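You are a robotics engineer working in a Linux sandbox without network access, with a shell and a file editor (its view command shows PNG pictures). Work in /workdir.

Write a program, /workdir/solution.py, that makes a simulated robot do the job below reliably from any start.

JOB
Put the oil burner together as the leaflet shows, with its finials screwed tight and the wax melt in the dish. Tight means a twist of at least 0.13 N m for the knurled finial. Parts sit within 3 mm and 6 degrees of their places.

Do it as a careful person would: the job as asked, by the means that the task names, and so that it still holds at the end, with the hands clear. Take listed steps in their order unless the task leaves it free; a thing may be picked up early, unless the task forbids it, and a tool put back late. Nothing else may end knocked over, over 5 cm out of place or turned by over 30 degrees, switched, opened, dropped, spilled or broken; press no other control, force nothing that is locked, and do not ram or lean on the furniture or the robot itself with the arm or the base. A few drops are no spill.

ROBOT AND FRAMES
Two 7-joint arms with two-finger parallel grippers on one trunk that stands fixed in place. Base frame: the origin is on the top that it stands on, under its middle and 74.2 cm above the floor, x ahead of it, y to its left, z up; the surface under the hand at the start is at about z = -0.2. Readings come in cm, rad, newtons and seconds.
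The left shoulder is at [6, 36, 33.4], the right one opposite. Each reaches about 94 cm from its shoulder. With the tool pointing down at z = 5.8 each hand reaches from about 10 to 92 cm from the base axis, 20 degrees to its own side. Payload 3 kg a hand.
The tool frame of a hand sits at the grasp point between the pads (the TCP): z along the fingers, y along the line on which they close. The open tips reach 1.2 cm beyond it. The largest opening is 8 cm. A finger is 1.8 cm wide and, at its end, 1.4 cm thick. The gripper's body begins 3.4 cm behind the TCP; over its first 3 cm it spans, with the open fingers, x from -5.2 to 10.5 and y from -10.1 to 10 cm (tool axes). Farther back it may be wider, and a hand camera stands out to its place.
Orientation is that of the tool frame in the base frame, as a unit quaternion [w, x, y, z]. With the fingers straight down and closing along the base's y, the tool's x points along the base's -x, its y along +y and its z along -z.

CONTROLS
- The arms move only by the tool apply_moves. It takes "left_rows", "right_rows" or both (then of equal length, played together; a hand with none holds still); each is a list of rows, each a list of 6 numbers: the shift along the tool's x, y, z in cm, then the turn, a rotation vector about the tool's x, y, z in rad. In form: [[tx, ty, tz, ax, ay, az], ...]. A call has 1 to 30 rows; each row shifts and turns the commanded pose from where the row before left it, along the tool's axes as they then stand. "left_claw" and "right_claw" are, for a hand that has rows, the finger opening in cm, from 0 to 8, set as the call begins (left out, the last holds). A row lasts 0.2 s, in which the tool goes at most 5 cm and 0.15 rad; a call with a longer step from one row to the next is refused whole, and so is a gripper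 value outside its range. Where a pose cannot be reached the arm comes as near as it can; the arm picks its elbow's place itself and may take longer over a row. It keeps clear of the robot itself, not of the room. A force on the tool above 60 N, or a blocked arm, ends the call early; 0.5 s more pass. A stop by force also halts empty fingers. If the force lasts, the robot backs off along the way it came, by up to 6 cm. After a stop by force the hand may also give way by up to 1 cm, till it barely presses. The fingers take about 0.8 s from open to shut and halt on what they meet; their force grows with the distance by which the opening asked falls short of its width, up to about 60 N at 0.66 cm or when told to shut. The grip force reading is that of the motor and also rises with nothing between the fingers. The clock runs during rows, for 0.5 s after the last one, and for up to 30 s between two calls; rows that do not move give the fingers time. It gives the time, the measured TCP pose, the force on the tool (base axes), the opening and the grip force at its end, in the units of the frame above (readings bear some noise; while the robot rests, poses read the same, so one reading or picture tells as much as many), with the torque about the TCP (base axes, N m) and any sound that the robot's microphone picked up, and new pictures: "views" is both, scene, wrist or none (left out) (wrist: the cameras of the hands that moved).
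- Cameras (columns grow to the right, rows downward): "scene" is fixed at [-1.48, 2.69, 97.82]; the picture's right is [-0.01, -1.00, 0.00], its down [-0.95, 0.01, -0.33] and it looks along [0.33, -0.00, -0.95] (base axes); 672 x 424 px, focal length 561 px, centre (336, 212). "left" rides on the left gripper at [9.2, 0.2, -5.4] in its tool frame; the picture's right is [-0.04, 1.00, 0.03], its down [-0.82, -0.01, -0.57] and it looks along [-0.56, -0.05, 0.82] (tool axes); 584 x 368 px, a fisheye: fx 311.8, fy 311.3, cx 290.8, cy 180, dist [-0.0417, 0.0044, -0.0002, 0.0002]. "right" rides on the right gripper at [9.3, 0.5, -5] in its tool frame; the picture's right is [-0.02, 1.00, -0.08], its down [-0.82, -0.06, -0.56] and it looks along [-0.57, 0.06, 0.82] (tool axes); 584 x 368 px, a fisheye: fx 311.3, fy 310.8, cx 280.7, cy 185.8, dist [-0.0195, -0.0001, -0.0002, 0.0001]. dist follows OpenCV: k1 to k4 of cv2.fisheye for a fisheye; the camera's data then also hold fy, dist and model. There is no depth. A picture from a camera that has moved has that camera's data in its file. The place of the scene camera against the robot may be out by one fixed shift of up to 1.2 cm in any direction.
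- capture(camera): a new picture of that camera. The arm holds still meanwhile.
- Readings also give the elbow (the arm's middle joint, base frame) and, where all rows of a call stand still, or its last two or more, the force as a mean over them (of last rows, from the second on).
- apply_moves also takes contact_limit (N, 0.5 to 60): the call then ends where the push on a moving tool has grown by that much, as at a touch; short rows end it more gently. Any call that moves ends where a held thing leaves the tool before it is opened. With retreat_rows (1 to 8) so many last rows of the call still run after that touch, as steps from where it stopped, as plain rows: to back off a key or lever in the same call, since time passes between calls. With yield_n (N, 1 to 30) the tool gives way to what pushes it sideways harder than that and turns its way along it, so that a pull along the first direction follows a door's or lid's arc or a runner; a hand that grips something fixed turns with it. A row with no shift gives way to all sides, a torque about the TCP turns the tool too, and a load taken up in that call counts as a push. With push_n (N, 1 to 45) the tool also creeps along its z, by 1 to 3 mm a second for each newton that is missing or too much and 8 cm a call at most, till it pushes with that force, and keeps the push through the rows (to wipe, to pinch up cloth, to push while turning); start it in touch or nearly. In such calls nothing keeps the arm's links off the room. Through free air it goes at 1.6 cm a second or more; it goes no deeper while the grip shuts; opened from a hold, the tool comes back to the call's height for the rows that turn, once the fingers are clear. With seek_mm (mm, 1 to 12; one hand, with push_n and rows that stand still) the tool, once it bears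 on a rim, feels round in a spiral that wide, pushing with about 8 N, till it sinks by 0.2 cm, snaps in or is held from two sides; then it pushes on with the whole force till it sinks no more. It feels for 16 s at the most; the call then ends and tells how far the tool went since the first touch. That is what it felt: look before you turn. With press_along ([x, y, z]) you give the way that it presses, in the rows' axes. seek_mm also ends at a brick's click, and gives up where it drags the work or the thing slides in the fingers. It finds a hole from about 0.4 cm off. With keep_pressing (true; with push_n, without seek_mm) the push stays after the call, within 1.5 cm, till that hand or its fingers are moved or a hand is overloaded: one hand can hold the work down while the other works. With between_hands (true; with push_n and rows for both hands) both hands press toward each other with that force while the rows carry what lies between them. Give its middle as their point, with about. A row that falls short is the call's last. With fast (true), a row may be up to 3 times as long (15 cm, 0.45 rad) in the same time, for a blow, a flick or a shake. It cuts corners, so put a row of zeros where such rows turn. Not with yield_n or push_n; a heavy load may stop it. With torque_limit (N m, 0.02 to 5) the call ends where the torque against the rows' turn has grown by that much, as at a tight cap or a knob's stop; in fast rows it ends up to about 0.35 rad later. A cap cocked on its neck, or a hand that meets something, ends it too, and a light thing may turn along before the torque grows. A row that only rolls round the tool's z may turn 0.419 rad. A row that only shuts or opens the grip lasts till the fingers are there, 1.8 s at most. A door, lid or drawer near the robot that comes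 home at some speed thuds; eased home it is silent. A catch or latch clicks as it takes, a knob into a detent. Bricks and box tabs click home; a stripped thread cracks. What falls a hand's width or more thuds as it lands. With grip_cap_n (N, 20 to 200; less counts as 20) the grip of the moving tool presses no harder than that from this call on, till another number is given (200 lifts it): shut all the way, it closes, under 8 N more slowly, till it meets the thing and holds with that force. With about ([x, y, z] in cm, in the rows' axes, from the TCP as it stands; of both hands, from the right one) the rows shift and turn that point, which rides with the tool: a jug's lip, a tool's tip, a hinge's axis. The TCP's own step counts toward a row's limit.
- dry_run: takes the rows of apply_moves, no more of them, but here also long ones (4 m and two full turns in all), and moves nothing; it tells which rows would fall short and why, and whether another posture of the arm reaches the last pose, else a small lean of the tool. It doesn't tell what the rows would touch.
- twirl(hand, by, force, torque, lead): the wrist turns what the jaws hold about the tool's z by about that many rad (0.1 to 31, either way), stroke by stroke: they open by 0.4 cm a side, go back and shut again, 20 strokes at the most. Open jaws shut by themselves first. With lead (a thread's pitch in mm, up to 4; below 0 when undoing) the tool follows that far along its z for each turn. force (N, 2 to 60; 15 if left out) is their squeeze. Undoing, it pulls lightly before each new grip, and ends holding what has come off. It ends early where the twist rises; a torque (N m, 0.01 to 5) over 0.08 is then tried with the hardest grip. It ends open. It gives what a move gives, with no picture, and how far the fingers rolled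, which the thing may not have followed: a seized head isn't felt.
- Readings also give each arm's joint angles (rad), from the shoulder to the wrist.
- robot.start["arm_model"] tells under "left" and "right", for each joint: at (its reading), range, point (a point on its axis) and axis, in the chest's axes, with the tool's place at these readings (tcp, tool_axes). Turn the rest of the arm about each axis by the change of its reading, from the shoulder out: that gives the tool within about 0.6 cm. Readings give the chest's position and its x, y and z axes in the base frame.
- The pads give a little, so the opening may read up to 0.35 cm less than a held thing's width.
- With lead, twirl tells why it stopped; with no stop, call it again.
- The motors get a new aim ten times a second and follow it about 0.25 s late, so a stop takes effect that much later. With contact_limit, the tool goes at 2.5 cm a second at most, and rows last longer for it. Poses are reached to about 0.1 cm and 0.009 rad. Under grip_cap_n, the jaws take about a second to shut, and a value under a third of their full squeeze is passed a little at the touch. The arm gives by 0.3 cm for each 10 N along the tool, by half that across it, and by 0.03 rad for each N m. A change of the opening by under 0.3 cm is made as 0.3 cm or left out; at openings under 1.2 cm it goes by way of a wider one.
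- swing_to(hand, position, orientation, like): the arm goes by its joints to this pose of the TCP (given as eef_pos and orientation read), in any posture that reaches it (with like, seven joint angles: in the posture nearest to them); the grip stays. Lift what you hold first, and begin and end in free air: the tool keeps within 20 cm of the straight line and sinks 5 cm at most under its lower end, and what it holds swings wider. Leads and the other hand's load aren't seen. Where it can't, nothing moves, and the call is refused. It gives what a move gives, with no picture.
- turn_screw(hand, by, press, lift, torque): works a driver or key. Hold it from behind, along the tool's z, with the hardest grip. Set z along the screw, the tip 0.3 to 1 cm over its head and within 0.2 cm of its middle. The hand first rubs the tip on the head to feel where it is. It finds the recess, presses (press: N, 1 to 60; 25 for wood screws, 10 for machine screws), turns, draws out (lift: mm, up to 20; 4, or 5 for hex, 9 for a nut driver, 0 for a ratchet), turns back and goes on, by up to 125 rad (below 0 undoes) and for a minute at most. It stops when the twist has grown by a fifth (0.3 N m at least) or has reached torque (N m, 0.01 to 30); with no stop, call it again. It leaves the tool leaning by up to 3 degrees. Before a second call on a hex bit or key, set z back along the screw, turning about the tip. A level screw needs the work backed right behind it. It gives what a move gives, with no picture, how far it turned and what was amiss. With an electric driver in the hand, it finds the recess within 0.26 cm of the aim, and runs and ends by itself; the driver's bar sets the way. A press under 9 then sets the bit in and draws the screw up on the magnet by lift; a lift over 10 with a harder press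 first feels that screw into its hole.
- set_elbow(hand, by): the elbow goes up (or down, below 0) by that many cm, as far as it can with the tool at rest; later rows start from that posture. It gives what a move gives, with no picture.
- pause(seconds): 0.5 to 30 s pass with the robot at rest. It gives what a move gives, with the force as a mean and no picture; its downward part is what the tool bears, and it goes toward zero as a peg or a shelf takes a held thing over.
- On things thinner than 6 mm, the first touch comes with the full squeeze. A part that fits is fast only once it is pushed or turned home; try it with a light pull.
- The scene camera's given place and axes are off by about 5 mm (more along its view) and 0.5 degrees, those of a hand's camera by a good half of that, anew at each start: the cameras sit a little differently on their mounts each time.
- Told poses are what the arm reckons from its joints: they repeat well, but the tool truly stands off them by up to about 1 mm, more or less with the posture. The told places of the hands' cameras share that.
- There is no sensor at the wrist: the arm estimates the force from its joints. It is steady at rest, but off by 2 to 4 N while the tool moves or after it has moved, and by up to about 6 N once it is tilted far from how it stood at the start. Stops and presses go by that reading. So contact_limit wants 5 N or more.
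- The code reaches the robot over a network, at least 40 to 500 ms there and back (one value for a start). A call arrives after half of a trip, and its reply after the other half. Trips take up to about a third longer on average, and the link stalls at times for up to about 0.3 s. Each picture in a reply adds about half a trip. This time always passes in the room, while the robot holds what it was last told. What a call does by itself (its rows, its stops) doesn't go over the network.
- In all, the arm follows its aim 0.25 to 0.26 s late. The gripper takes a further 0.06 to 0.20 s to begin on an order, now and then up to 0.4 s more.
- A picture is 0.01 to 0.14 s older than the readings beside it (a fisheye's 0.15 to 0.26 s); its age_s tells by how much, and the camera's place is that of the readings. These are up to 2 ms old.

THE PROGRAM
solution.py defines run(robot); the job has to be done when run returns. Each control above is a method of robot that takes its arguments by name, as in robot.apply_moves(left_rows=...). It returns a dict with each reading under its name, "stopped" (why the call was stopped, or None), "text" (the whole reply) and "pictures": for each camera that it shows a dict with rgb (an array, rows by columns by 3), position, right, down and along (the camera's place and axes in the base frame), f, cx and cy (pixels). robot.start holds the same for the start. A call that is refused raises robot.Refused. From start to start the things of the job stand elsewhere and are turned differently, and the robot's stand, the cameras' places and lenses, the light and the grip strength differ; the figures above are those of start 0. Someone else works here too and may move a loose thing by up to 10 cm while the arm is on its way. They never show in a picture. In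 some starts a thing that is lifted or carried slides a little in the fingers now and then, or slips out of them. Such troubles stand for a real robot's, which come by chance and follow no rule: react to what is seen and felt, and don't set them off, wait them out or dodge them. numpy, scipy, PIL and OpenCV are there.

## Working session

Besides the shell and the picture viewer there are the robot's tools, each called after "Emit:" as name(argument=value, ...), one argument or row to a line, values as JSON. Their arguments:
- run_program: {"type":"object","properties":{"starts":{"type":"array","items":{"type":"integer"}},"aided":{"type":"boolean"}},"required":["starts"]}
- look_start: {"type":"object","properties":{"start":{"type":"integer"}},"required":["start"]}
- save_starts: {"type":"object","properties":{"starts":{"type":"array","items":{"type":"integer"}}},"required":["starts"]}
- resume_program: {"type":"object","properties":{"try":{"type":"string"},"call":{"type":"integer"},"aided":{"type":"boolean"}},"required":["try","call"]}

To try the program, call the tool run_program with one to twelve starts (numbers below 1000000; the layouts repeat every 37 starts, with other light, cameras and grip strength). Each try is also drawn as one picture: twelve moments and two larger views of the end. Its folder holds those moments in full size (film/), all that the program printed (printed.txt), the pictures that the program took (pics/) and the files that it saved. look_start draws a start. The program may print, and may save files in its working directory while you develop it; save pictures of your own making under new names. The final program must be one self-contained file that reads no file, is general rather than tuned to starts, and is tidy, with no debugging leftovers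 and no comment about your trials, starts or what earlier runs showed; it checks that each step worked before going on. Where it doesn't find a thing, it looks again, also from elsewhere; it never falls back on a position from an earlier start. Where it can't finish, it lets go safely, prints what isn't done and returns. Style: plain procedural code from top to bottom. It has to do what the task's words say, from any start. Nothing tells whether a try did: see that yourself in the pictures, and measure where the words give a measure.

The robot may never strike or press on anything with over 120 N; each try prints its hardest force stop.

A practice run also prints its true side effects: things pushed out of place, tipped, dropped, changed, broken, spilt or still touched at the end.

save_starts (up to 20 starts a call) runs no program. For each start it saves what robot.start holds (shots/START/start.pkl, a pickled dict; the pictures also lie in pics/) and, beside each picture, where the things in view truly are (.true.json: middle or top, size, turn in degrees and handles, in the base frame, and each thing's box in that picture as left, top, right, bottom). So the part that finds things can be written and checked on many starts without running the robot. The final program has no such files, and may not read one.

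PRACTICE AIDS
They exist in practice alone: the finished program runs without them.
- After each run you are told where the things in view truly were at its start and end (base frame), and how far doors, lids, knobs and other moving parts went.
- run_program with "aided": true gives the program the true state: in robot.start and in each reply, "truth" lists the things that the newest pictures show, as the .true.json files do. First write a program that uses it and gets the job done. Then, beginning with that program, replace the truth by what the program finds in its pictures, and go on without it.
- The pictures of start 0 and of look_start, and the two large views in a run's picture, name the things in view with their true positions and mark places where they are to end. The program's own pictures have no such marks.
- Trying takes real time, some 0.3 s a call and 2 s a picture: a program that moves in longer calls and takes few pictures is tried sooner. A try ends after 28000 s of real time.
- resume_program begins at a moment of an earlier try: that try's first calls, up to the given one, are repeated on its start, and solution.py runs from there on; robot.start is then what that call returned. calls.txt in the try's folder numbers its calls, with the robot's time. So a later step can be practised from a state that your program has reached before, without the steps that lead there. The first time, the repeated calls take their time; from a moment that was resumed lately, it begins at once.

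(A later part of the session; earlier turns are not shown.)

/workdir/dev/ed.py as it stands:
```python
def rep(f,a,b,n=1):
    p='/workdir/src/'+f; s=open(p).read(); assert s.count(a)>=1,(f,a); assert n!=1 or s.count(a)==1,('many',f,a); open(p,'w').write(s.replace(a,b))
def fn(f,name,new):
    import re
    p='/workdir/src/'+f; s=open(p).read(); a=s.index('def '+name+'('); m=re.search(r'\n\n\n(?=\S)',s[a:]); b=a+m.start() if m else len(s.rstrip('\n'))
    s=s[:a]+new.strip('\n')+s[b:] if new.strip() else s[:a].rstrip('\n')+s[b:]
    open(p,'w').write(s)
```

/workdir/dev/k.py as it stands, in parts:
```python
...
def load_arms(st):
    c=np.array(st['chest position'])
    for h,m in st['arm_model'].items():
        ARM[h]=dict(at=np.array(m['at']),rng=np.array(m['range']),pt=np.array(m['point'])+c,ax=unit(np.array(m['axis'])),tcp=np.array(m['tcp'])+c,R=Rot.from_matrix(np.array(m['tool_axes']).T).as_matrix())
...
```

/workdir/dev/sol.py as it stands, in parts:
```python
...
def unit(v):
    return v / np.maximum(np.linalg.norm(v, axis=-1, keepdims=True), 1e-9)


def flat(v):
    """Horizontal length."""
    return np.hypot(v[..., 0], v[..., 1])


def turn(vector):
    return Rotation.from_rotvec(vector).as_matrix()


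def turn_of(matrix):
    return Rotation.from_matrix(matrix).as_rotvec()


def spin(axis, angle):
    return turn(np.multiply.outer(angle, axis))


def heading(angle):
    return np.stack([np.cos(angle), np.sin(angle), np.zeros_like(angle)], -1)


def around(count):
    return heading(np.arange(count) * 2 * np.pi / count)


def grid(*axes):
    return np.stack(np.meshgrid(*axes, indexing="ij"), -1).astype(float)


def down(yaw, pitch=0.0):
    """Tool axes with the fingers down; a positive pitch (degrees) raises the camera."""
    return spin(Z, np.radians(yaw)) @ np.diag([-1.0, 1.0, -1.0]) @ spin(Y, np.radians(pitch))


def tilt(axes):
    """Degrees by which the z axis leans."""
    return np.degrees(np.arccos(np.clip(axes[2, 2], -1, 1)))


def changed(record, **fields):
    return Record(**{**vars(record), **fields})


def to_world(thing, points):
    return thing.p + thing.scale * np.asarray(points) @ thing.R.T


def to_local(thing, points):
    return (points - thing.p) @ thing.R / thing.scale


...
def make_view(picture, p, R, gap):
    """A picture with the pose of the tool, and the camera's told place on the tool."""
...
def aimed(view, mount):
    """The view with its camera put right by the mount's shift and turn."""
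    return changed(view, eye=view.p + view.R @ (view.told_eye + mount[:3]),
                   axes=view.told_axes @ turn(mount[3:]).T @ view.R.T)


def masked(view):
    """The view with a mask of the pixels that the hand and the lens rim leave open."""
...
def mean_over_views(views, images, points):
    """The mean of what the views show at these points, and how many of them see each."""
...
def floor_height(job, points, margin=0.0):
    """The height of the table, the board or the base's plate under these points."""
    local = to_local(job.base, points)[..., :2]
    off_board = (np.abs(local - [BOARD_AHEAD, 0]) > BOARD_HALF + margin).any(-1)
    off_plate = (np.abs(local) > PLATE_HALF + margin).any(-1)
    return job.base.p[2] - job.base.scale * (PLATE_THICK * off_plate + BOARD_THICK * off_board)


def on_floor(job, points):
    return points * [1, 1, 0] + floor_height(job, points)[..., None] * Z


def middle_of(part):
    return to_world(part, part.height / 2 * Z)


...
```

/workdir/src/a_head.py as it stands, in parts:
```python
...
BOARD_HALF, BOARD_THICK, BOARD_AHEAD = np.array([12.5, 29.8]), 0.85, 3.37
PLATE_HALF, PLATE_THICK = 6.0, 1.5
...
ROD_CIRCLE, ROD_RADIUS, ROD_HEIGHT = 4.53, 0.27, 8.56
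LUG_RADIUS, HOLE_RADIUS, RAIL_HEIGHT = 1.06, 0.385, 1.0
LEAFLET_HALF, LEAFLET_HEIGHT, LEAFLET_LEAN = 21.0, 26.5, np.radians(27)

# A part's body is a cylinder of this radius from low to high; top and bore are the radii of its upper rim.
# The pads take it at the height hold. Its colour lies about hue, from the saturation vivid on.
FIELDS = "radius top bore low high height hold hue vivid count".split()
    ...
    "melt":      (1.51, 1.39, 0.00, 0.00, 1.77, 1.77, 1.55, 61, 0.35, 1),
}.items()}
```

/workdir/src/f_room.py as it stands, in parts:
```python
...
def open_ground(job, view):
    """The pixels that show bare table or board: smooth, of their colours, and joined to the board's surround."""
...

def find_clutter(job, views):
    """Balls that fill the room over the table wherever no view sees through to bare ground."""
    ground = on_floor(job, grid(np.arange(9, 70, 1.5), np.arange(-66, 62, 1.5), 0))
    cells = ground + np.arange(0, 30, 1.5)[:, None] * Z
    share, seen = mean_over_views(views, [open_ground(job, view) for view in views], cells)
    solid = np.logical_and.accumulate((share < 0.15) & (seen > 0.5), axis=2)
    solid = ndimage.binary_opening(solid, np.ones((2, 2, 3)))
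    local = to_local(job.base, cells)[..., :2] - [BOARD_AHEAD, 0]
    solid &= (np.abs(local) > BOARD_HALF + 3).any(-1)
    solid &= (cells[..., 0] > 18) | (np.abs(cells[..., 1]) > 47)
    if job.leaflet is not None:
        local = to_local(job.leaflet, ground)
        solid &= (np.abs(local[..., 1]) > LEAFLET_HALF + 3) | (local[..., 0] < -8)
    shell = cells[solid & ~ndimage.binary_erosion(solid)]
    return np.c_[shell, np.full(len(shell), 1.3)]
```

View /workdir/v/a.png

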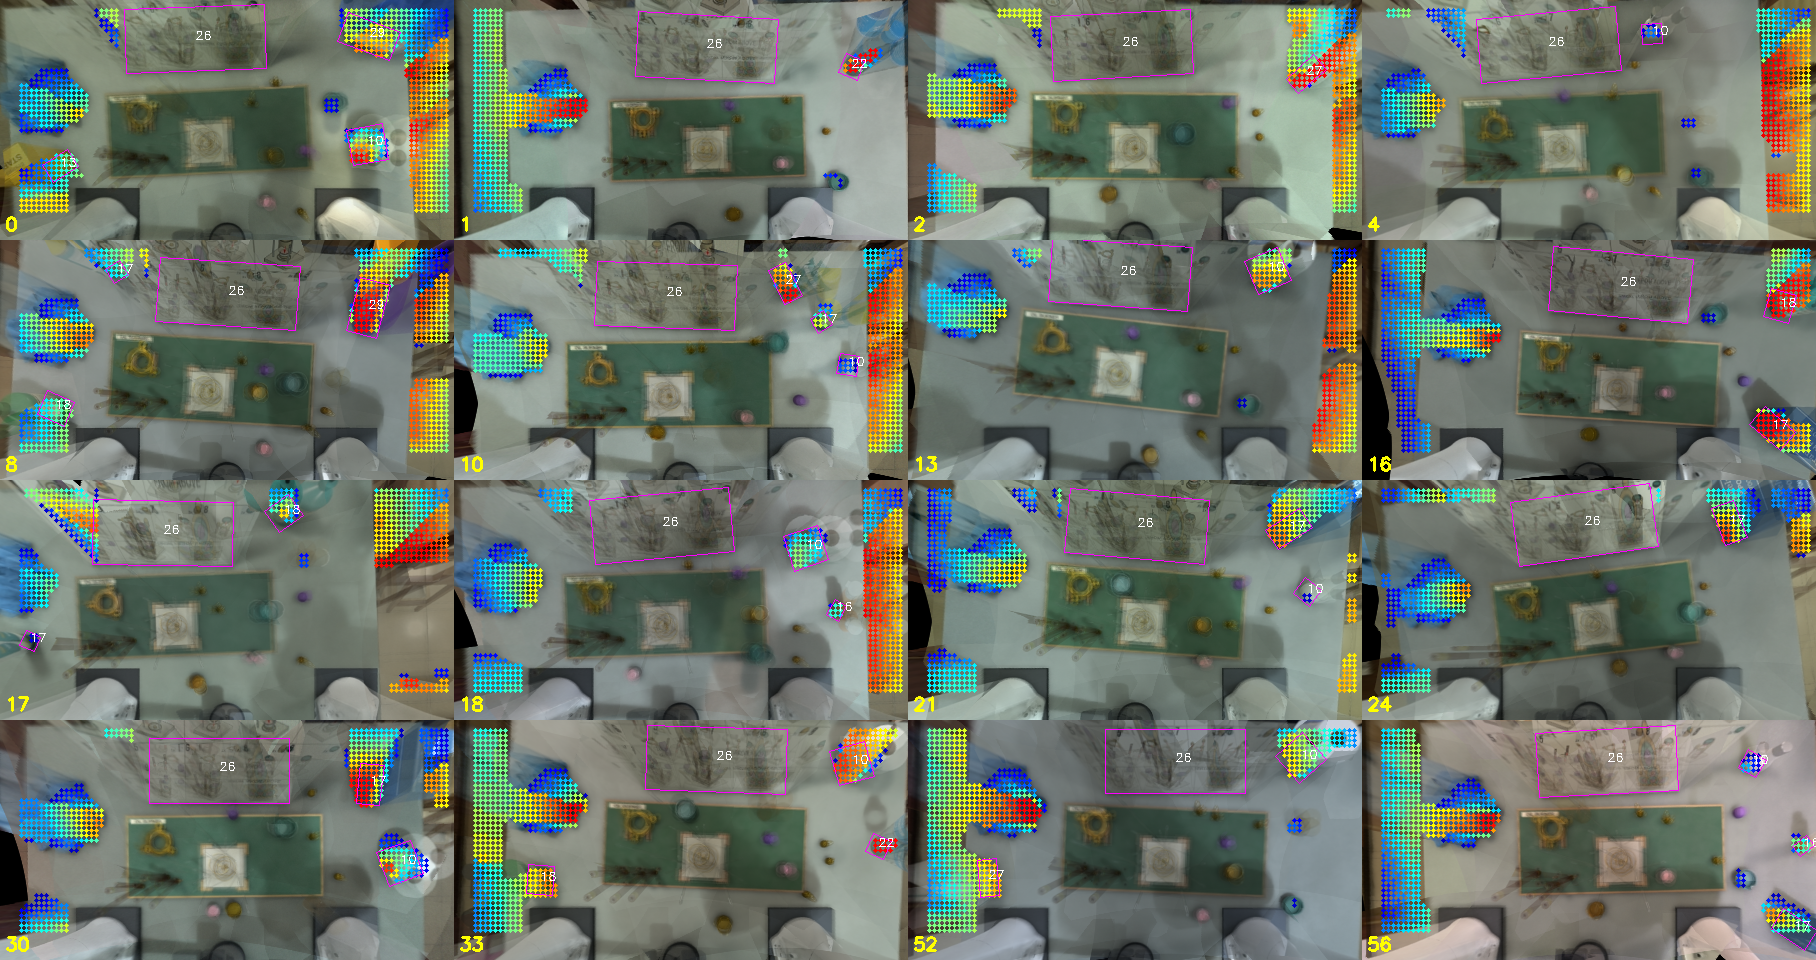

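```bash
cd /workdir/dev && python3 - <<'E'
import pickle,numpy as np
st=pickle.load(open('../shots/0/start.pkl','rb')); print(st.keys()); print(st['arm_model']['right'])
from ed import *
fn('f_room.py','find_clutter','''
def find_clutter(job, views):
    """The cells over the table in which no view sees through to bare ground, and which of them are filled."""
    ground = on_floor(job, grid(np.arange(9, 70, 1.5), np.arange(-66, 62, 1.5), 0))
    cells = ground + np.arange(0, 30, 1.5)[:, None] * Z
    share, seen = mean_over_views(views, [open_ground(job, view) for view in views], cells)
    filled = np.logical_and.accumulate((share < 0.15) & (seen > 0.5), axis=2)
    filled = ndimage.binary_opening(filled, np.ones((2, 2, 2)))
    off_board = np.abs(to_local(job.base, ground)[..., :2] - [BOARD_AHEAD, 0]) > BOARD_HALF + 3
    filled &= off_board.any(-1) & ((ground[..., 0] > 18) | (np.abs(ground[..., 1]) > 47))
    local = to_local(job.leaflet, ground)
    return cells, filled & ((np.abs(local[..., 1]) > LEAFLET_HALF + 3) | (local[..., 0] < -8))


def balls(centres, radius):
    centres = np.reshape(centres, (-1, 3))
    return np.c_[centres, np.full(len(centres), radius)]


def clutter_balls(cells, filled, parts):
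    """A generous skin round whatever stands on the table besides the parts."""
    for part in parts:
        filled = filled & (flat(cells - middle_of(part)) > part.radius + 2)
    filled = filled | (filled[..., :1] & (cells[..., 2] < 10))
    filled = ndimage.binary_dilation(filled) & (cells[..., 2] < 29)
    return balls(cells[filled & ~ndimage.binary_erosion(filled, border_value=1)], 1.2)


def leaflet_balls(leaflet):
    length = LEAFLET_HEIGHT / np.cos(LEAFLET_LEAN)
    face = to_world(leaflet, grid(0, np.linspace(-1.1, 1.1, 34) * LEAFLET_HALF, np.linspace(0, length, 22))[0])
    under_sides = [np.linspace(edge * [1, 1, 0], edge, 12) for edge in face[[0, -1]]]
    return np.vstack([balls(face, 0.4), balls(under_sides, 0.4)])


def robot_balls(job):
    """The camera post, the feet of both arms and the parked left arm."""
    _, _, joints, axes = forward(job.arms["left"], job.now["left_joint angles"])
    found = [balls([(0, 0, 2), (0, 0, 6)], 5.5), balls([(1, 0, 10), (5.5, 0, 10)], 4.3),
             balls(grid(-1, 0, np.arange(14, 70, 3)), 3.5),
             balls(joints[0, 1] + np.outer([-7, 0, 7], axes[0, 1]), 6),
             balls([np.linspace(joints[0, a], joints[0, a + 2], 8) for a in (1, 3)], 7)]
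    for arm in job.arms.values():
        foot = arm.point[0] * [1, 1, 0]
        found += [balls(foot + grid(0, 0, np.arange(4, 30, 3)), 6.3), balls(foot, 7.5),
                  balls(foot + grid([-4, 0], [-6, 6], 1), 4)]
    return np.vstack(found)


def part_balls(part):
    spokes = around(int(6 + 6 * part.radius))
    heights = np.linspace(part.low, part.high, int(2.5 + part.high - part.low))
    points = [part.radius * spokes + height * Z for height in heights] + [[part.height * Z]]
    if part.name == "ring":
        points += [ROD_CIRCLE * lug + LUG_RADIUS * around(8) + part.high * Z for lug in around(3)]
    return balls(to_world(part, np.vstack(points)), 0.0)


def obstacles(job, near, reach, but=None):
    """All that is known to be in the way near this point, as rows of centre and radius."""
    rods = ROD_CIRCLE * around(3)[:, None] + np.linspace(0, ROD_HEIGHT - 0.1, 18)[:, None] * Z
    found = np.vstack([job.room, balls(to_world(job.base, rods), ROD_RADIUS)]
                      + [part_balls(part) for part in job.loose + job.fitted if part is not but])
    return found[flat(found[:, :3] - near) - found[:, 3] < reach]


def hand_boxes(gap):
    """Lowest and highest corners, in the tool frame, of boxes round the hand; the two pads come first."""
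    boxes = []
    for x, inner, outer, back, front in ((0.9, 0, 1.45, -0.55, PAD_TIP), (1, 0.9, 2.1, -1.5, -0.3),
                                         (1.05, 1.05, 2.65, -3.4, -1.5)):
        boxes += [[(-x, gap / 2 + inner, back), (x, gap / 2 + outer, front)],
                  [(-x, -gap / 2 - outer, back), (x, -gap / 2 - inner, front)]]
    return np.array(boxes + HAND_BODY)


def clearance(job, near, p, R, gap, held=None):
    """The least distance of the hand, and of what it holds, from these balls and from the floor."""
    boxes = hand_boxes(gap)
    if held is not None:
        load = part_balls(changed(held, low=0.0))[:, :3]
        boxes = np.concatenate([boxes, [[load.min(0), load.max(0)]]])
    middles, halves = boxes.mean(1), (boxes[:, 1] - boxes[:, 0]) / 2
    near = near[np.linalg.norm(near[:, :3] - p + 7 * R[:, 2], axis=1) - near[:, 3] < 17]
    beyond = np.abs(((near[:, :3] - p) @ R)[:, None] - middles) - halves
    distance = np.linalg.norm(np.maximum(beyond, 0), axis=2) + np.minimum(beyond.max(2), 0) - near[:, 3:]
    corners = p + (middles[:, None] + halves[:, None] * BOX_POINTS) @ R.T
    above = (corners[..., 2] - floor_height(job, corners, 0.3)).min(1)
    fingers = above[:6].min() if above[:6].min() < 0 else np.inf
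    return min(distance.min(initial=np.inf), above[6:].min(), fingers)


def arm_clearance(job, near, joints):
    """The least distance of the right wrist and forearm from these balls."""
    points = forward(job.arms["right"], joints)[2]
    centres = np.concatenate([points[:, 6], np.linspace(points[:, 5], points[:, 3], 6)[:3].reshape(-1, 3)])
    near = near[(near[:, 2] > 8) & (flat(near[:, :3] - points[0, 0]) > 1)]
    distance = np.linalg.norm(centres[:, None] - near[:, :3], axis=2) - near[:, 3]
    return min(distance.min(initial=np.inf), centres[:, 2].min() - 1) - 6.5
''')
rep('a_head.py','''
# A part's body''','''
# The hand in the tool frame: palm, back block, camera, camera stalk and flange.
PAD_TIP = 1.2
HAND_BODY = [[(-1.85, -10.1, -10), (1.85, 10.1, -3.4)], [(-5.3, -1.8, -10), (-1.8, 1.8, -5.6)],
             [(7, -2.4, -11), (10.8, 2.6, -6)], [(0, -1.6, -12), (9, 1.6, -9.2)], [(-5, -5, -17), (5, 5, -10)]]
BOX_POINTS = np.array([(x, y, z) for x in (-1, 1) for y in (-1, 0, 1) for z in (-1, 1)])
GRIP_FORCE = 25
HOVER = 6.5

# A part's body''')
E
cat > ../src/g_arm.py <<'E'


# ---------------------------------------------------------------- the arm's joints

def load_arm(start, hand):
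    model, chest = start["arm_model"][hand], np.array(start["chest position"])
    return Record(at=np.array(model["at"]), range=np.array(model["range"]), axis=unit(np.array(model["axis"])),
                  point=np.array(model["point"]) + chest, tcp=np.array(model["tcp"]) + chest,
                  R=turn(turn_of(np.transpose(model["tool_axes"]))))


def forward(arm, joints):
    """For rows of joint angles: the tool's places and axes, and the joints' places and axes."""
    joints = np.atleast_2d(joints)
    R, shift = np.tile(np.eye(3), (len(joints), 1, 1)), np.zeros(3)
    points, axes = [], []
    for point, axis, angles in zip(arm.point, arm.axis, (joints - arm.at).T):
        points.append(R @ point + shift)
        axes.append(R @ axis)
        R = R @ spin(axis, angles)
        shift = points[-1] - R @ point
    return R @ arm.tcp + shift, R @ arm.R, np.stack(points, 1), np.stack(axes, 1)


def angle_about(axis, u, v):
    return np.arctan2(np.cross(u, v) @ axis, (u * v).sum(-1) - (u @ axis) * (v @ axis))


def two_turns(first, second, u, v, branch):
    """The angles about two crossing axes that take u to v, and where such angles exist."""
    cosine, normal = first @ second, np.cross(first, second)
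    a = (v @ first - cosine * (u @ second)) / (1 - cosine ** 2)
    b = (u @ second - cosine * (v @ first)) / (1 - cosine ** 2)
    rest = ((u * u).sum(-1) - a * a - b * b - 2 * a * b * cosine) / (normal @ normal)
    between = np.outer(a, first) + np.outer(b, second) + np.outer(branch * np.sqrt(np.abs(rest)), normal)
    return angle_about(first, between, v), angle_about(second, u, between), rest >= 0


def posture(arm, p, R):
    """Joint angles for this tool pose with the elbow up and room in every joint, or None."""
    axis, (shoulder, elbow, wrist) = arm.axis, arm.point[[0, 3, 5]]
    d7, branch1, branch5 = grid(np.linspace(*arm.range[6], 120) - arm.at[6], [1, -1], [1, -1]).reshape(-1, 3).T
    R7 = R @ arm.R.T
    R6 = R7 @ spin(axis[6], -d7)
    reach = p + R7 @ (arm.point[6] - arm.tcp) + R6 @ (wrist - arm.point[6]) - shoulder
    upper, lower = np.linalg.norm(shoulder - elbow), np.linalg.norm(wrist - elbow)
    cosine = (upper ** 2 + lower ** 2 - (reach ** 2).sum(1)) / (2 * upper * lower)
    d4 = angle_about(axis[3], wrist - elbow, shoulder - elbow) % (2 * np.pi) - np.arccos(np.clip(cosine, -1, 1))
    R4 = spin(axis[3], d4)
    d5, d6, wrist_ok = two_turns(axis[4], axis[5], -np.einsum("nji,nj->ni", R6, reach),
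                                 (shoulder - elbow) @ R4 + elbow - wrist, branch5)
    R3 = R6 @ (R4 @ spin(axis[4], d5) @ spin(axis[5], d6)).transpose(0, 2, 1)
    d1, d2, shoulder_ok = two_turns(axis[0], axis[1], axis[2][None], R3 @ axis[2], branch1)
    d3 = angle_about(axis[2], axis[3], (spin(axis[0], d1) @ spin(axis[1], d2)).transpose(0, 2, 1) @ R3 @ axis[3])
    middle = arm.range.mean(1)
    joints = (np.stack([d1, d2, d3, d4, d5, d6, d7], 1) + arm.at - middle + np.pi) % (2 * np.pi) - np.pi + middle
    room = np.minimum(joints - arm.range[:, 0], arm.range[:, 1] - joints) - [0.2, 0.1, 0.2, 0.08, 0.2, 0.1, 0.25]
    joints = joints[(np.abs(cosine) < 1) & wrist_ok & shoulder_ok & (room > 0).all(1)
                    & (np.abs(joints[:, 2]) < 0.6) & (np.abs(joints[:, 4]) < 1.3) & (joints[:, 5] > 0.15)]
    return joints[np.argmin(4 * joints[:, 2] ** 2 + joints[:, 4] ** 2)] if len(joints) else None
E
cat > ../src/h_move.py <<'E'


# ---------------------------------------------------------------- moving

def pose(job, hand="right"):
    w, x, y, z = job.now[hand + "_orientation"]
    return np.array(job.now[hand + "_eef_pos"], float), Rotation.from_quat([x, y, z, w]).as_matrix()


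def noted(job, reply):
    job.now = {**job.now, **reply}
    return reply


def play(job, rows, hand="right", **options):
    """Run the rows; gives why they were stopped, or None."""
    for first in range(0, len(rows), 30):
        batch = np.array(rows[first:first + 30], float).tolist()
        stopped = noted(job, job.robot.apply_moves(**{hand + "_rows": batch}, **options))["stopped"]
        if job.held is not None and ("left the tool" in str(stopped) or not holds(job, job.held)):
            name, job.held = job.held.name, None
            raise Setback(f"the {name} slipped out of the fingers")
        if stopped:
            return stopped
    return None


def holds(job, part):
    return -0.6 < job.now["right_finger_gap"] - 2 * part.radius * part.scale < 0.3


def set_gap(job, gap, force=GRIP_FORCE):
    play(job, [np.zeros(6)], right_claw=float(min(gap, 8)), grip_cap_n=force)


def rows_between(p, R, end_p, end_R, stride=4.5, swing=0.14):
    vector = turn_of(R.T @ end_R)
    count = int(max(np.linalg.norm(end_p - p) / stride, np.linalg.norm(vector) / swing)) + 1
    return [np.r_[(end_p - p) @ R @ turn(vector * i / count), vector] / count for i in range(count)]


def slide(job, p, R, stride=2.0, **options):
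    """Move the tool along a straight line; gives why it was stopped, or None."""
    return play(job, rows_between(*pose(job), p, R, stride), **options)


def miss(job, p, R):
    """How far the tool is from this pose, a turn counted as it shows 5 cm from the grasp point."""
    now_p, now_R = pose(job)
    return max(np.linalg.norm(now_p - p), 5 * np.linalg.norm(turn_of(now_R.T @ R)))


def settle(job, p, R, stride=2.0, **options):
    """Go to a pose close by, as exactly as the joints allow."""
    for _ in range(5):
        if slide(job, p, R, stride, **options):
            raise Setback("the hand met something on its way")
        if miss(job, p, R) < 0.04:
            break
    if miss(job, p, R) > 0.2:
        raise Setback("the arm did not reach its pose")


def sweep(arm, joints, end_joints):
    """Joint angles and tool poses, a row apart, on the straight way through joint space."""
    path = np.linspace(joints, end_joints, 200)
    places, axes = forward(arm, path)[:2]
    turns = np.linalg.norm(turn_of(axes[:-1].transpose(0, 2, 1) @ axes[1:]), axis=1)
    effort = np.cumsum(np.maximum(np.linalg.norm(np.diff(places, axis=0), axis=1) / 4, turns / 0.12))
    marks = np.linspace(0, effort[-1], int(effort[-1]) + 2)[1:-1]
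    return [(path[i], places[i], axes[i]) for i in np.searchsorted(effort, marks) + 1]


def path_through(job, stops, hand="right"):
    """The way through these poses, or None if one of them is out of reach."""
    arm, joints, path = job.arms[hand], job.now[hand + "_joint angles"], []
    for p, R in stops:
        end_joints = posture(arm, p, R)
        if end_joints is None:
            return None
        path += sweep(arm, joints, end_joints) + [(end_joints, p, R)]
        joints = end_joints
    return path


def follow(job, path, hand="right"):
    poses = [pose(job, hand)] + [(p, R) for _, p, R in path]
    if play(job, [row for a, b in zip(poses, poses[1:]) for row in rows_between(*a, *b)], hand):
        raise Setback("the arm was stopped on its way")


def raised(job, p, R, height):
    """The pose drawn back up to this height, and out from the shoulder to where the arm reaches it."""
    arm = job.arms["right"]
    back = unit(Z - R[:, 2])
    p = p + back * max(height - p[2], 0) / back[2]
    outward = unit((p - arm.point[0]) * [1, 1, 0])
    return next((p + out * outward for out in range(0, 22, 3) if posture(arm, p + out * outward, R) is not None), p), R


def clear_path(job, p, R):
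    """The lowest way to this pose that keeps clear of everything known."""
    here, gap = pose(job), job.now["right_finger_gap"]
    near = obstacles(job, (here[0] + p) / 2, flat(here[0] - p) / 2 + 35)
    ends = min(clearance(job, near, *here, gap, job.held), clearance(job, near, p, R, gap, job.held),
               arm_clearance(job, near, job.now["right_joint angles"]))
    best, most = None, min(0.5, ends - 0.5)
    for height in (0, 16, 21, 27, 35, 42):
        stops = [raised(job, *end, height) for end in (here, (p, R)) if end[0][2] < height - 1]
        path = path_through(job, stops + [(p, R)])
        if path is None:
            continue
        room = min([clearance(job, near, *step[1:], gap, job.held) for step in path]
                   + [arm_clearance(job, near, [step[0] for step in path])])
        if room > most + (0 if best is None else 0.3):
            best, most = path, room
        if best is not None and most > min(2.5, ends - 0.3):
            break
    if best is None:
        raise Setback("there is no clear way for the arm")
    return best


def travel(job, p, R):
    path = clear_path(job, p, R)
    follow(job, path)
    if miss(job, p, R) > 0.8:
        x, y, z, w = Rotation.from_matrix(R).as_quat().tolist()
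        noted(job, job.robot.swing_to(hand="right", position=p.tolist(), orientation=[w, x, y, z],
                                      like=path[-1][0].tolist()))
    if miss(job, p, R) > 0.8:
        raise Setback("the arm did not reach its pose")


def look(job):
    """A picture from the hand camera, taken at rest."""
    play(job, [np.zeros(6)], views="wrist")
    view = make_view(job.now["pictures"]["right"], *pose(job), job.now["right_finger_gap"])
    return masked(aimed(view, job.mount))
E
cat > ../src/i_plan.py <<'E'


# ---------------------------------------------------------------- choosing poses

def cheapest(job, choices, near, gap, wanted=1.5, least=0.15):
    """Of choices with a cost and poses, the best that the arm reaches with room round the hand, or None."""
    arm, best = job.arms["right"], None
    for choice in sorted(choices, key=lambda choice: choice.cost):
        if best is not None and choice.cost >= best.cost:
            break
        room = wanted
        for p, R in choice.poses:
            room = min(room, clearance(job, near, p, R, gap)) if room >= least else room
        if room < least or (best is not None and choice.cost + 3 * (wanted - room) ** 2 >= best.cost):
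            continue
        postures = [posture(arm, *choice.poses[end]) for end in {0, len(choice.poses) - 1}]
        if any(joints is None for joints in postures) or np.ptp(postures, axis=0).max() > 1.2:
            continue
        room = min(room, arm_clearance(job, near, postures))
        cost = (choice.cost + 3 * (wanted - room) ** 2 + 0.1 * np.abs(postures[0] - job.now["right_joint angles"]).max()
                + 0.3 * postures[0][4] ** 2 + postures[0][2] ** 2)
        if room >= least and (best is None or cost < best.cost):
            best = changed(choice, cost=cost, room=room)
    return best


def plan_look(job, target, sight, distance=17.0):
    """A free pose from which the camera sees the target about along this line of sight."""
    ray = unit(np.array([-0.53, 0, 0.85]))
    choices = []
    for yaw, pitch, back in grid(range(0, 360, 15), range(-20, 60, 10), (0, 4, 9, 16)).reshape(-1, 3):
        R = down(yaw, pitch)
        p = target - R @ (job.eye + (distance + back) * ray)
        choices.append(Record(poses=[(p, R)], cost=4 * np.linalg.norm(R @ ray - sight) + abs(pitch) / 60 + back / 8))
    best = cheapest(job, choices, obstacles(job, target, 45), job.now["right_finger_gap"], 2.5, 1.8)
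    if best is None:
        raise Setback("there is no room to look")
    return best.poses[0]


def line_of_sight(yaw, slant):
    return heading(np.radians(yaw)) * np.sin(np.radians(slant)) - Z * np.cos(np.radians(slant))


def opening_for(part):
    return min(2 * part.radius * part.scale + (1.2 if part.radius < 1 else 1.6), 8)


def grasp_pose(job, part, yaw, pitch):
    """The tool pose that has the pads on the part, with their tips clear of the floor, or None."""
    R = part.R @ down(yaw, pitch)
    touch = part.hold * Z
    if part.name == "ring":
        touch = touch + 0.2 * heading(np.radians(yaw)) * np.cos(3 * np.radians(yaw))
    p = to_world(part, touch) - R @ [np.clip(-0.57 * R[2, 0], -0.4, 0.4), 0, 0.7]
    tips = p + grid([-0.9, 0.9], np.outer([-1, 1], [part.radius, opening_for(part) / 2 + 1.45]).ravel(), PAD_TIP) @ R.T
    lift = max((floor_height(job, tips, 0.3) + 0.15 - tips[..., 2]).max(), 0)
    return (p + lift * Z, R) if lift < (0.7 if part.name == "ring" else 0.3) else None


def in_hand(part, p, R):
    """The part's pose in the frame of a tool at this pose."""
    return changed(part, p=(part.p - p) @ R, R=R.T @ part.R)


def plan_grasp(job, part, like=None):
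    """The best grasp of the part; it is direct if the part can go from it straight to its seat."""
    yaws = range(0, 360, 60 if part.name == "ring" else 10)
    pitches = [0] if part.name == "ring" else range(-80, 101, 10) if tilt(part.R) > 45 else range(-30, 51, 10)
    choices = []
    for yaw, pitch in grid(yaws, pitches).reshape(-1, 2):
        grasp = grasp_pose(job, part, yaw, pitch)
        if grasp is None or tilt(-grasp[1]) > 55:
            continue
        p, R = grasp
        direct = pitch in PITCHES[part.name] and tilt(part.R) < 5
        cost = 3 * (not direct) + (tilt(-R) / 35) ** 2 + (max(pitch / 45, -pitch / 30)) ** 2
        if like is not None:
            cost += 3 * np.linalg.norm(turn_of(like.T @ R))
        choices.append(Record(poses=[(p - back * R[:, 2], R) for back in (0, 2, 4, HOVER)], cost=cost, direct=direct))
    return cheapest(job, choices, obstacles(job, part.p, 40, but=part), opening_for(part))


def plan_release(job, seats, leans=(0,), like=None):
    """The best tool pose that has the held part on one of these seats, leaning by one of these degrees."""
    held = job.held
    if held.name != "ring":
        side = unit(np.cross(X, held.R[:, 2]))
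        held = changed(held, R=np.c_[np.cross(side, held.R[:, 2]), side, held.R[:, 2]])
    choices = []
    for seat in seats:
        for yaw, lean in grid(range(0, 360, 120 if held.name == "ring" else 10), leans).reshape(-1, 2):
            R = seat.R @ spin(Z, np.radians(yaw)) @ spin(Y, np.radians(lean)) @ held.R.T
            p = seat.p + held.radius * abs(np.sin(np.radians(lean))) * Z - R @ held.p
            cost = seat.cost + (lean / 8) ** 2 + (0 if like is None else 5 * np.linalg.norm(turn_of(like.T @ R)))
            if tilt(-R) < 65:
                choices.append(Record(poses=[(p, R), (p + 4 * Z, R)], cost=cost, seat=seat))
    near = obstacles(job, seats[0].p, 60)
    near = near[(near[:, 2] > seats[0].p[2] + held.hold - 0.65) | (flat(near[:, :3] - job.base.p) > 7)]
    return cheapest(job, choices, near, 2 * held.radius * held.scale + 0.5, least=0.05)


def free_spots(job, part):
    """Places on the board where this part can stand with room round it, the best first."""
    half = BOARD_HALF - part.radius - 2
    local = grid(BOARD_AHEAD + np.linspace(-half[0], half[0], 7), np.linspace(-half[1], half[1], 19), -PLATE_THICK)
    local = local[np.abs(local[..., :2]).max(-1) > PLATE_HALF + 4 + part.radius]
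    points = to_world(job.base, local)
    near = np.vstack([obstacles(job, job.base.p, 45), job.holders])
    room = (flat(points[:, None] - near[:, :3]) - near[:, 3]).min(1) - part.radius
    cost = np.maximum(6 - room, 0) + np.abs(flat(points - job.arms["right"].point[0]) - 42) / 10
    return [Record(p=points[i], R=job.base.R, cost=cost[i]) for i in np.argsort(cost)[:6] if room[i] > 1]
E
python3 - <<'E'
from ed import *
rep('a_head.py','''}.items()}
''','''}.items()}

# Pitches of the hand, in degrees, with which each part can be set on its seat. Between the rods the hand
# has to lean a little toward the camera's side.
PITCHES = {"cup": [-10], "tea light": [-10], "shield": [-10], "column": [-20, -10, 0, 10, 20], "ring": [0],
           "finial": [-20, -10, 0, 10, 20], "dish": [-10, 0], "melt": [-10, 0, 10]}

# The leaflet's steps: the part, its rod (None in the middle), and the heights over the plate at which its
# foot first meets something and at which it is home.
STEPS = ([("cup", None, 0.55, 0.0), ("tea light", None, 1.7, 1.1), ("shield", None, 2.7, 0.0)]
         + [("column", rod, ROD_HEIGHT, 0.0) for rod in range(3)] + [("ring", None, ROD_HEIGHT, 7.2)]
         + [("finial", rod, ROD_HEIGHT, 7.6) for rod in range(3)]
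         + [("dish", None, 7.6, 6.95), ("melt", None, 9.0, 8.1)])
THREAD = 0.5


class Setback(Exception):
    """A step went wrong and has to be taken up afresh."""
''')
E
grep -rhi -o "twirl.*" ../runs/009_start0/calls.txt | head -5; grep -i "twirl\|twist" ../runs/009_start0/printed.txt ../runs/010_start0/printed.txt | cut -c1-420 | head -8; sed -n 1,40p e7.py | cut -c1-220
```

```text
dict_keys(['stopped', 'text', 'clock', 'left_eef_pos', 'left_orientation', 'left_wrist_force', 'left_moment', 'left_finger_gap', 'left_finger_force', 'left_joint angles', 'left_elbow', 'right_eef_pos', 'right_orientation', 'right_wrist_force', 'right_moment', 'right_finger_gap', 'right_finger_force', 'right_joint angles', 'right_elbow', 'chest position', 'chest axes', 'pictures', 'arm_model'])
{'at': [0.42429, 0.15743, 0.07802, 1.98339, -0.01449, 1.00147, 0.51016], 'range': [[-2.86234, 2.86234], [-1.72788, 1.72788], [-2.86234, 2.86234], [0.10472, 3.03687], [-2.86234, 2.86234], [-0.57596, 3.12414], [-3.64774, 2.07694]], 'point': [[6.0, -36.0, 0.0], [6.0, -36.0, 0.0], [10.51, -33.96, 31.21], [17.65, -30.03, 29.92], [49.83, -12.2, 16.16], [49.83, -12.2, 16.16], [57.51, -7.92, 5.46]], 'axis': [[0.0, 0.0, 1.0], [-0.4117, 0.9113, 0.0], [0.1428, 0.0645, 0.9876], [-0.4805, 0.8769, 0.0122], [0.7354, 0.4105, -0.5392], [-0.4874, 0.8732, 0.0], [-0.0001, 0.0, -1.0]], 'slides': [False, False, False, False, False, False, False], 'tcp': [57.51, -7.92, -4.54], 'tool_axes': [[-1.0, 0.0011, 0.0001], [0.0011, 1.0, 0.0], [-0.0001, 0.0, -1.0]]}
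twirl
twirl
twirl
../runs/009_start0/printed.txt:twirl 299.2 [36.76, 5.48, 8.21] F [1.3, -0.1, -0.4] g 0.0 21.0 ['fingers rolled: 0.0', 'strokes: 0', 'stopped: the jaws are shut, and hold nothing'] []
../runs/009_start0/printed.txt:twirl 301.3 [36.76, 5.48, 8.21] F [1.1, -0.1, -0.4] g 0.0 20.3 ['fingers rolled: 0.0', 'strokes: 0', 'stopped: the jaws are shut, and hold nothing'] []
../runs/009_start0/printed.txt:twirl 303.3 [36.76, 5.48, 8.21] F [1.1, 0.0, -0.3] g 0.0 21.1 ['fingers rolled: 0.0', 'strokes: 0', 'stopped: the jaws are shut, and hold nothing'] []
../runs/010_start0/printed.txt:twirl 315.0 [33.69, 5.13, 11.47] F [0.3, 0.5, -0.2] g 2.91 0.1 ['fingers rolled: 6.283', 'strokes: 3'] [([33.7, 5.2, 11.1], 0, 67.0)]
../runs/010_start0/printed.txt:twirl 343.3 [33.62, 5.11, 11.36] F [0.0, 0.9, 0.3] g 2.91 0.1 ['fingers rolled: 6.283', 'strokes: 3'] [([33.7, 5.1, 11.0], 0, 68.0)]
../runs/010_start0/printed.txt:twirl 394.1 [33.71, 5.07, 11.21] F [0.7, 0.1, -0.6] g 2.91 0.0 ['fingers rolled: 12.008', 'strokes: 5'] [([33.7, 5.1, 10.8], 0, 100.0)]
../runs/010_start0/printed.txt:twirl 420.3 [33.73, 5.13, 11.12] F [0.5, 0.4, 0.0] g 2.94 0.0 ['fingers rolled: 3.421', 'strokes: 3', 'stopped: the twist at the wrist rose to the torque asked for'] [([33.7, 5.1, 10.7], 0, -94.0)]
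../runs/010_start0/printed.txt:twirl 432.7 [33.74, 5.15, 11.09] F [0.4, 0.2, 0.2] g 2.91 0.2 ['fingers rolled: 0.035', 'strokes: 2', 'stopped: the twist at the wrist rose to the torque asked for'] [([33.7, 5.1, 10.7], 0, -98.0)]
def run(robot):
    r=note(robot.start); load_arms(r)
    go(robot,'left',[38,35,35])
    h='right'
    for i in range(3):
        r=note(robot.apply_moves(right_rows=[[0,0,0,0,0,-0.2]]*4)); show('back '+str(S['right_moment']),h,r,'finial')
    for i in range(4):
        r=note(robot.apply_moves(right_rows=[[0,0,0,0,0,0.3]]*4,push_n=4)); show('fwd '+str(S['right_moment']),h,r,'finial')
    for by in (6.28,6.28,12,6,3):
        r=note(robot.twirl(hand=h,by=by,lead=1.25,force=15,torque=0.2)); show('twirl',h,r,'finial')
    for t in (.3,.4,.6,.9,1.3):
        r=note(robot.twirl(hand=h,by=3,lead=1.25,force=15,torque=t)); show('twirl %s'%t,h,r,'finial')
```

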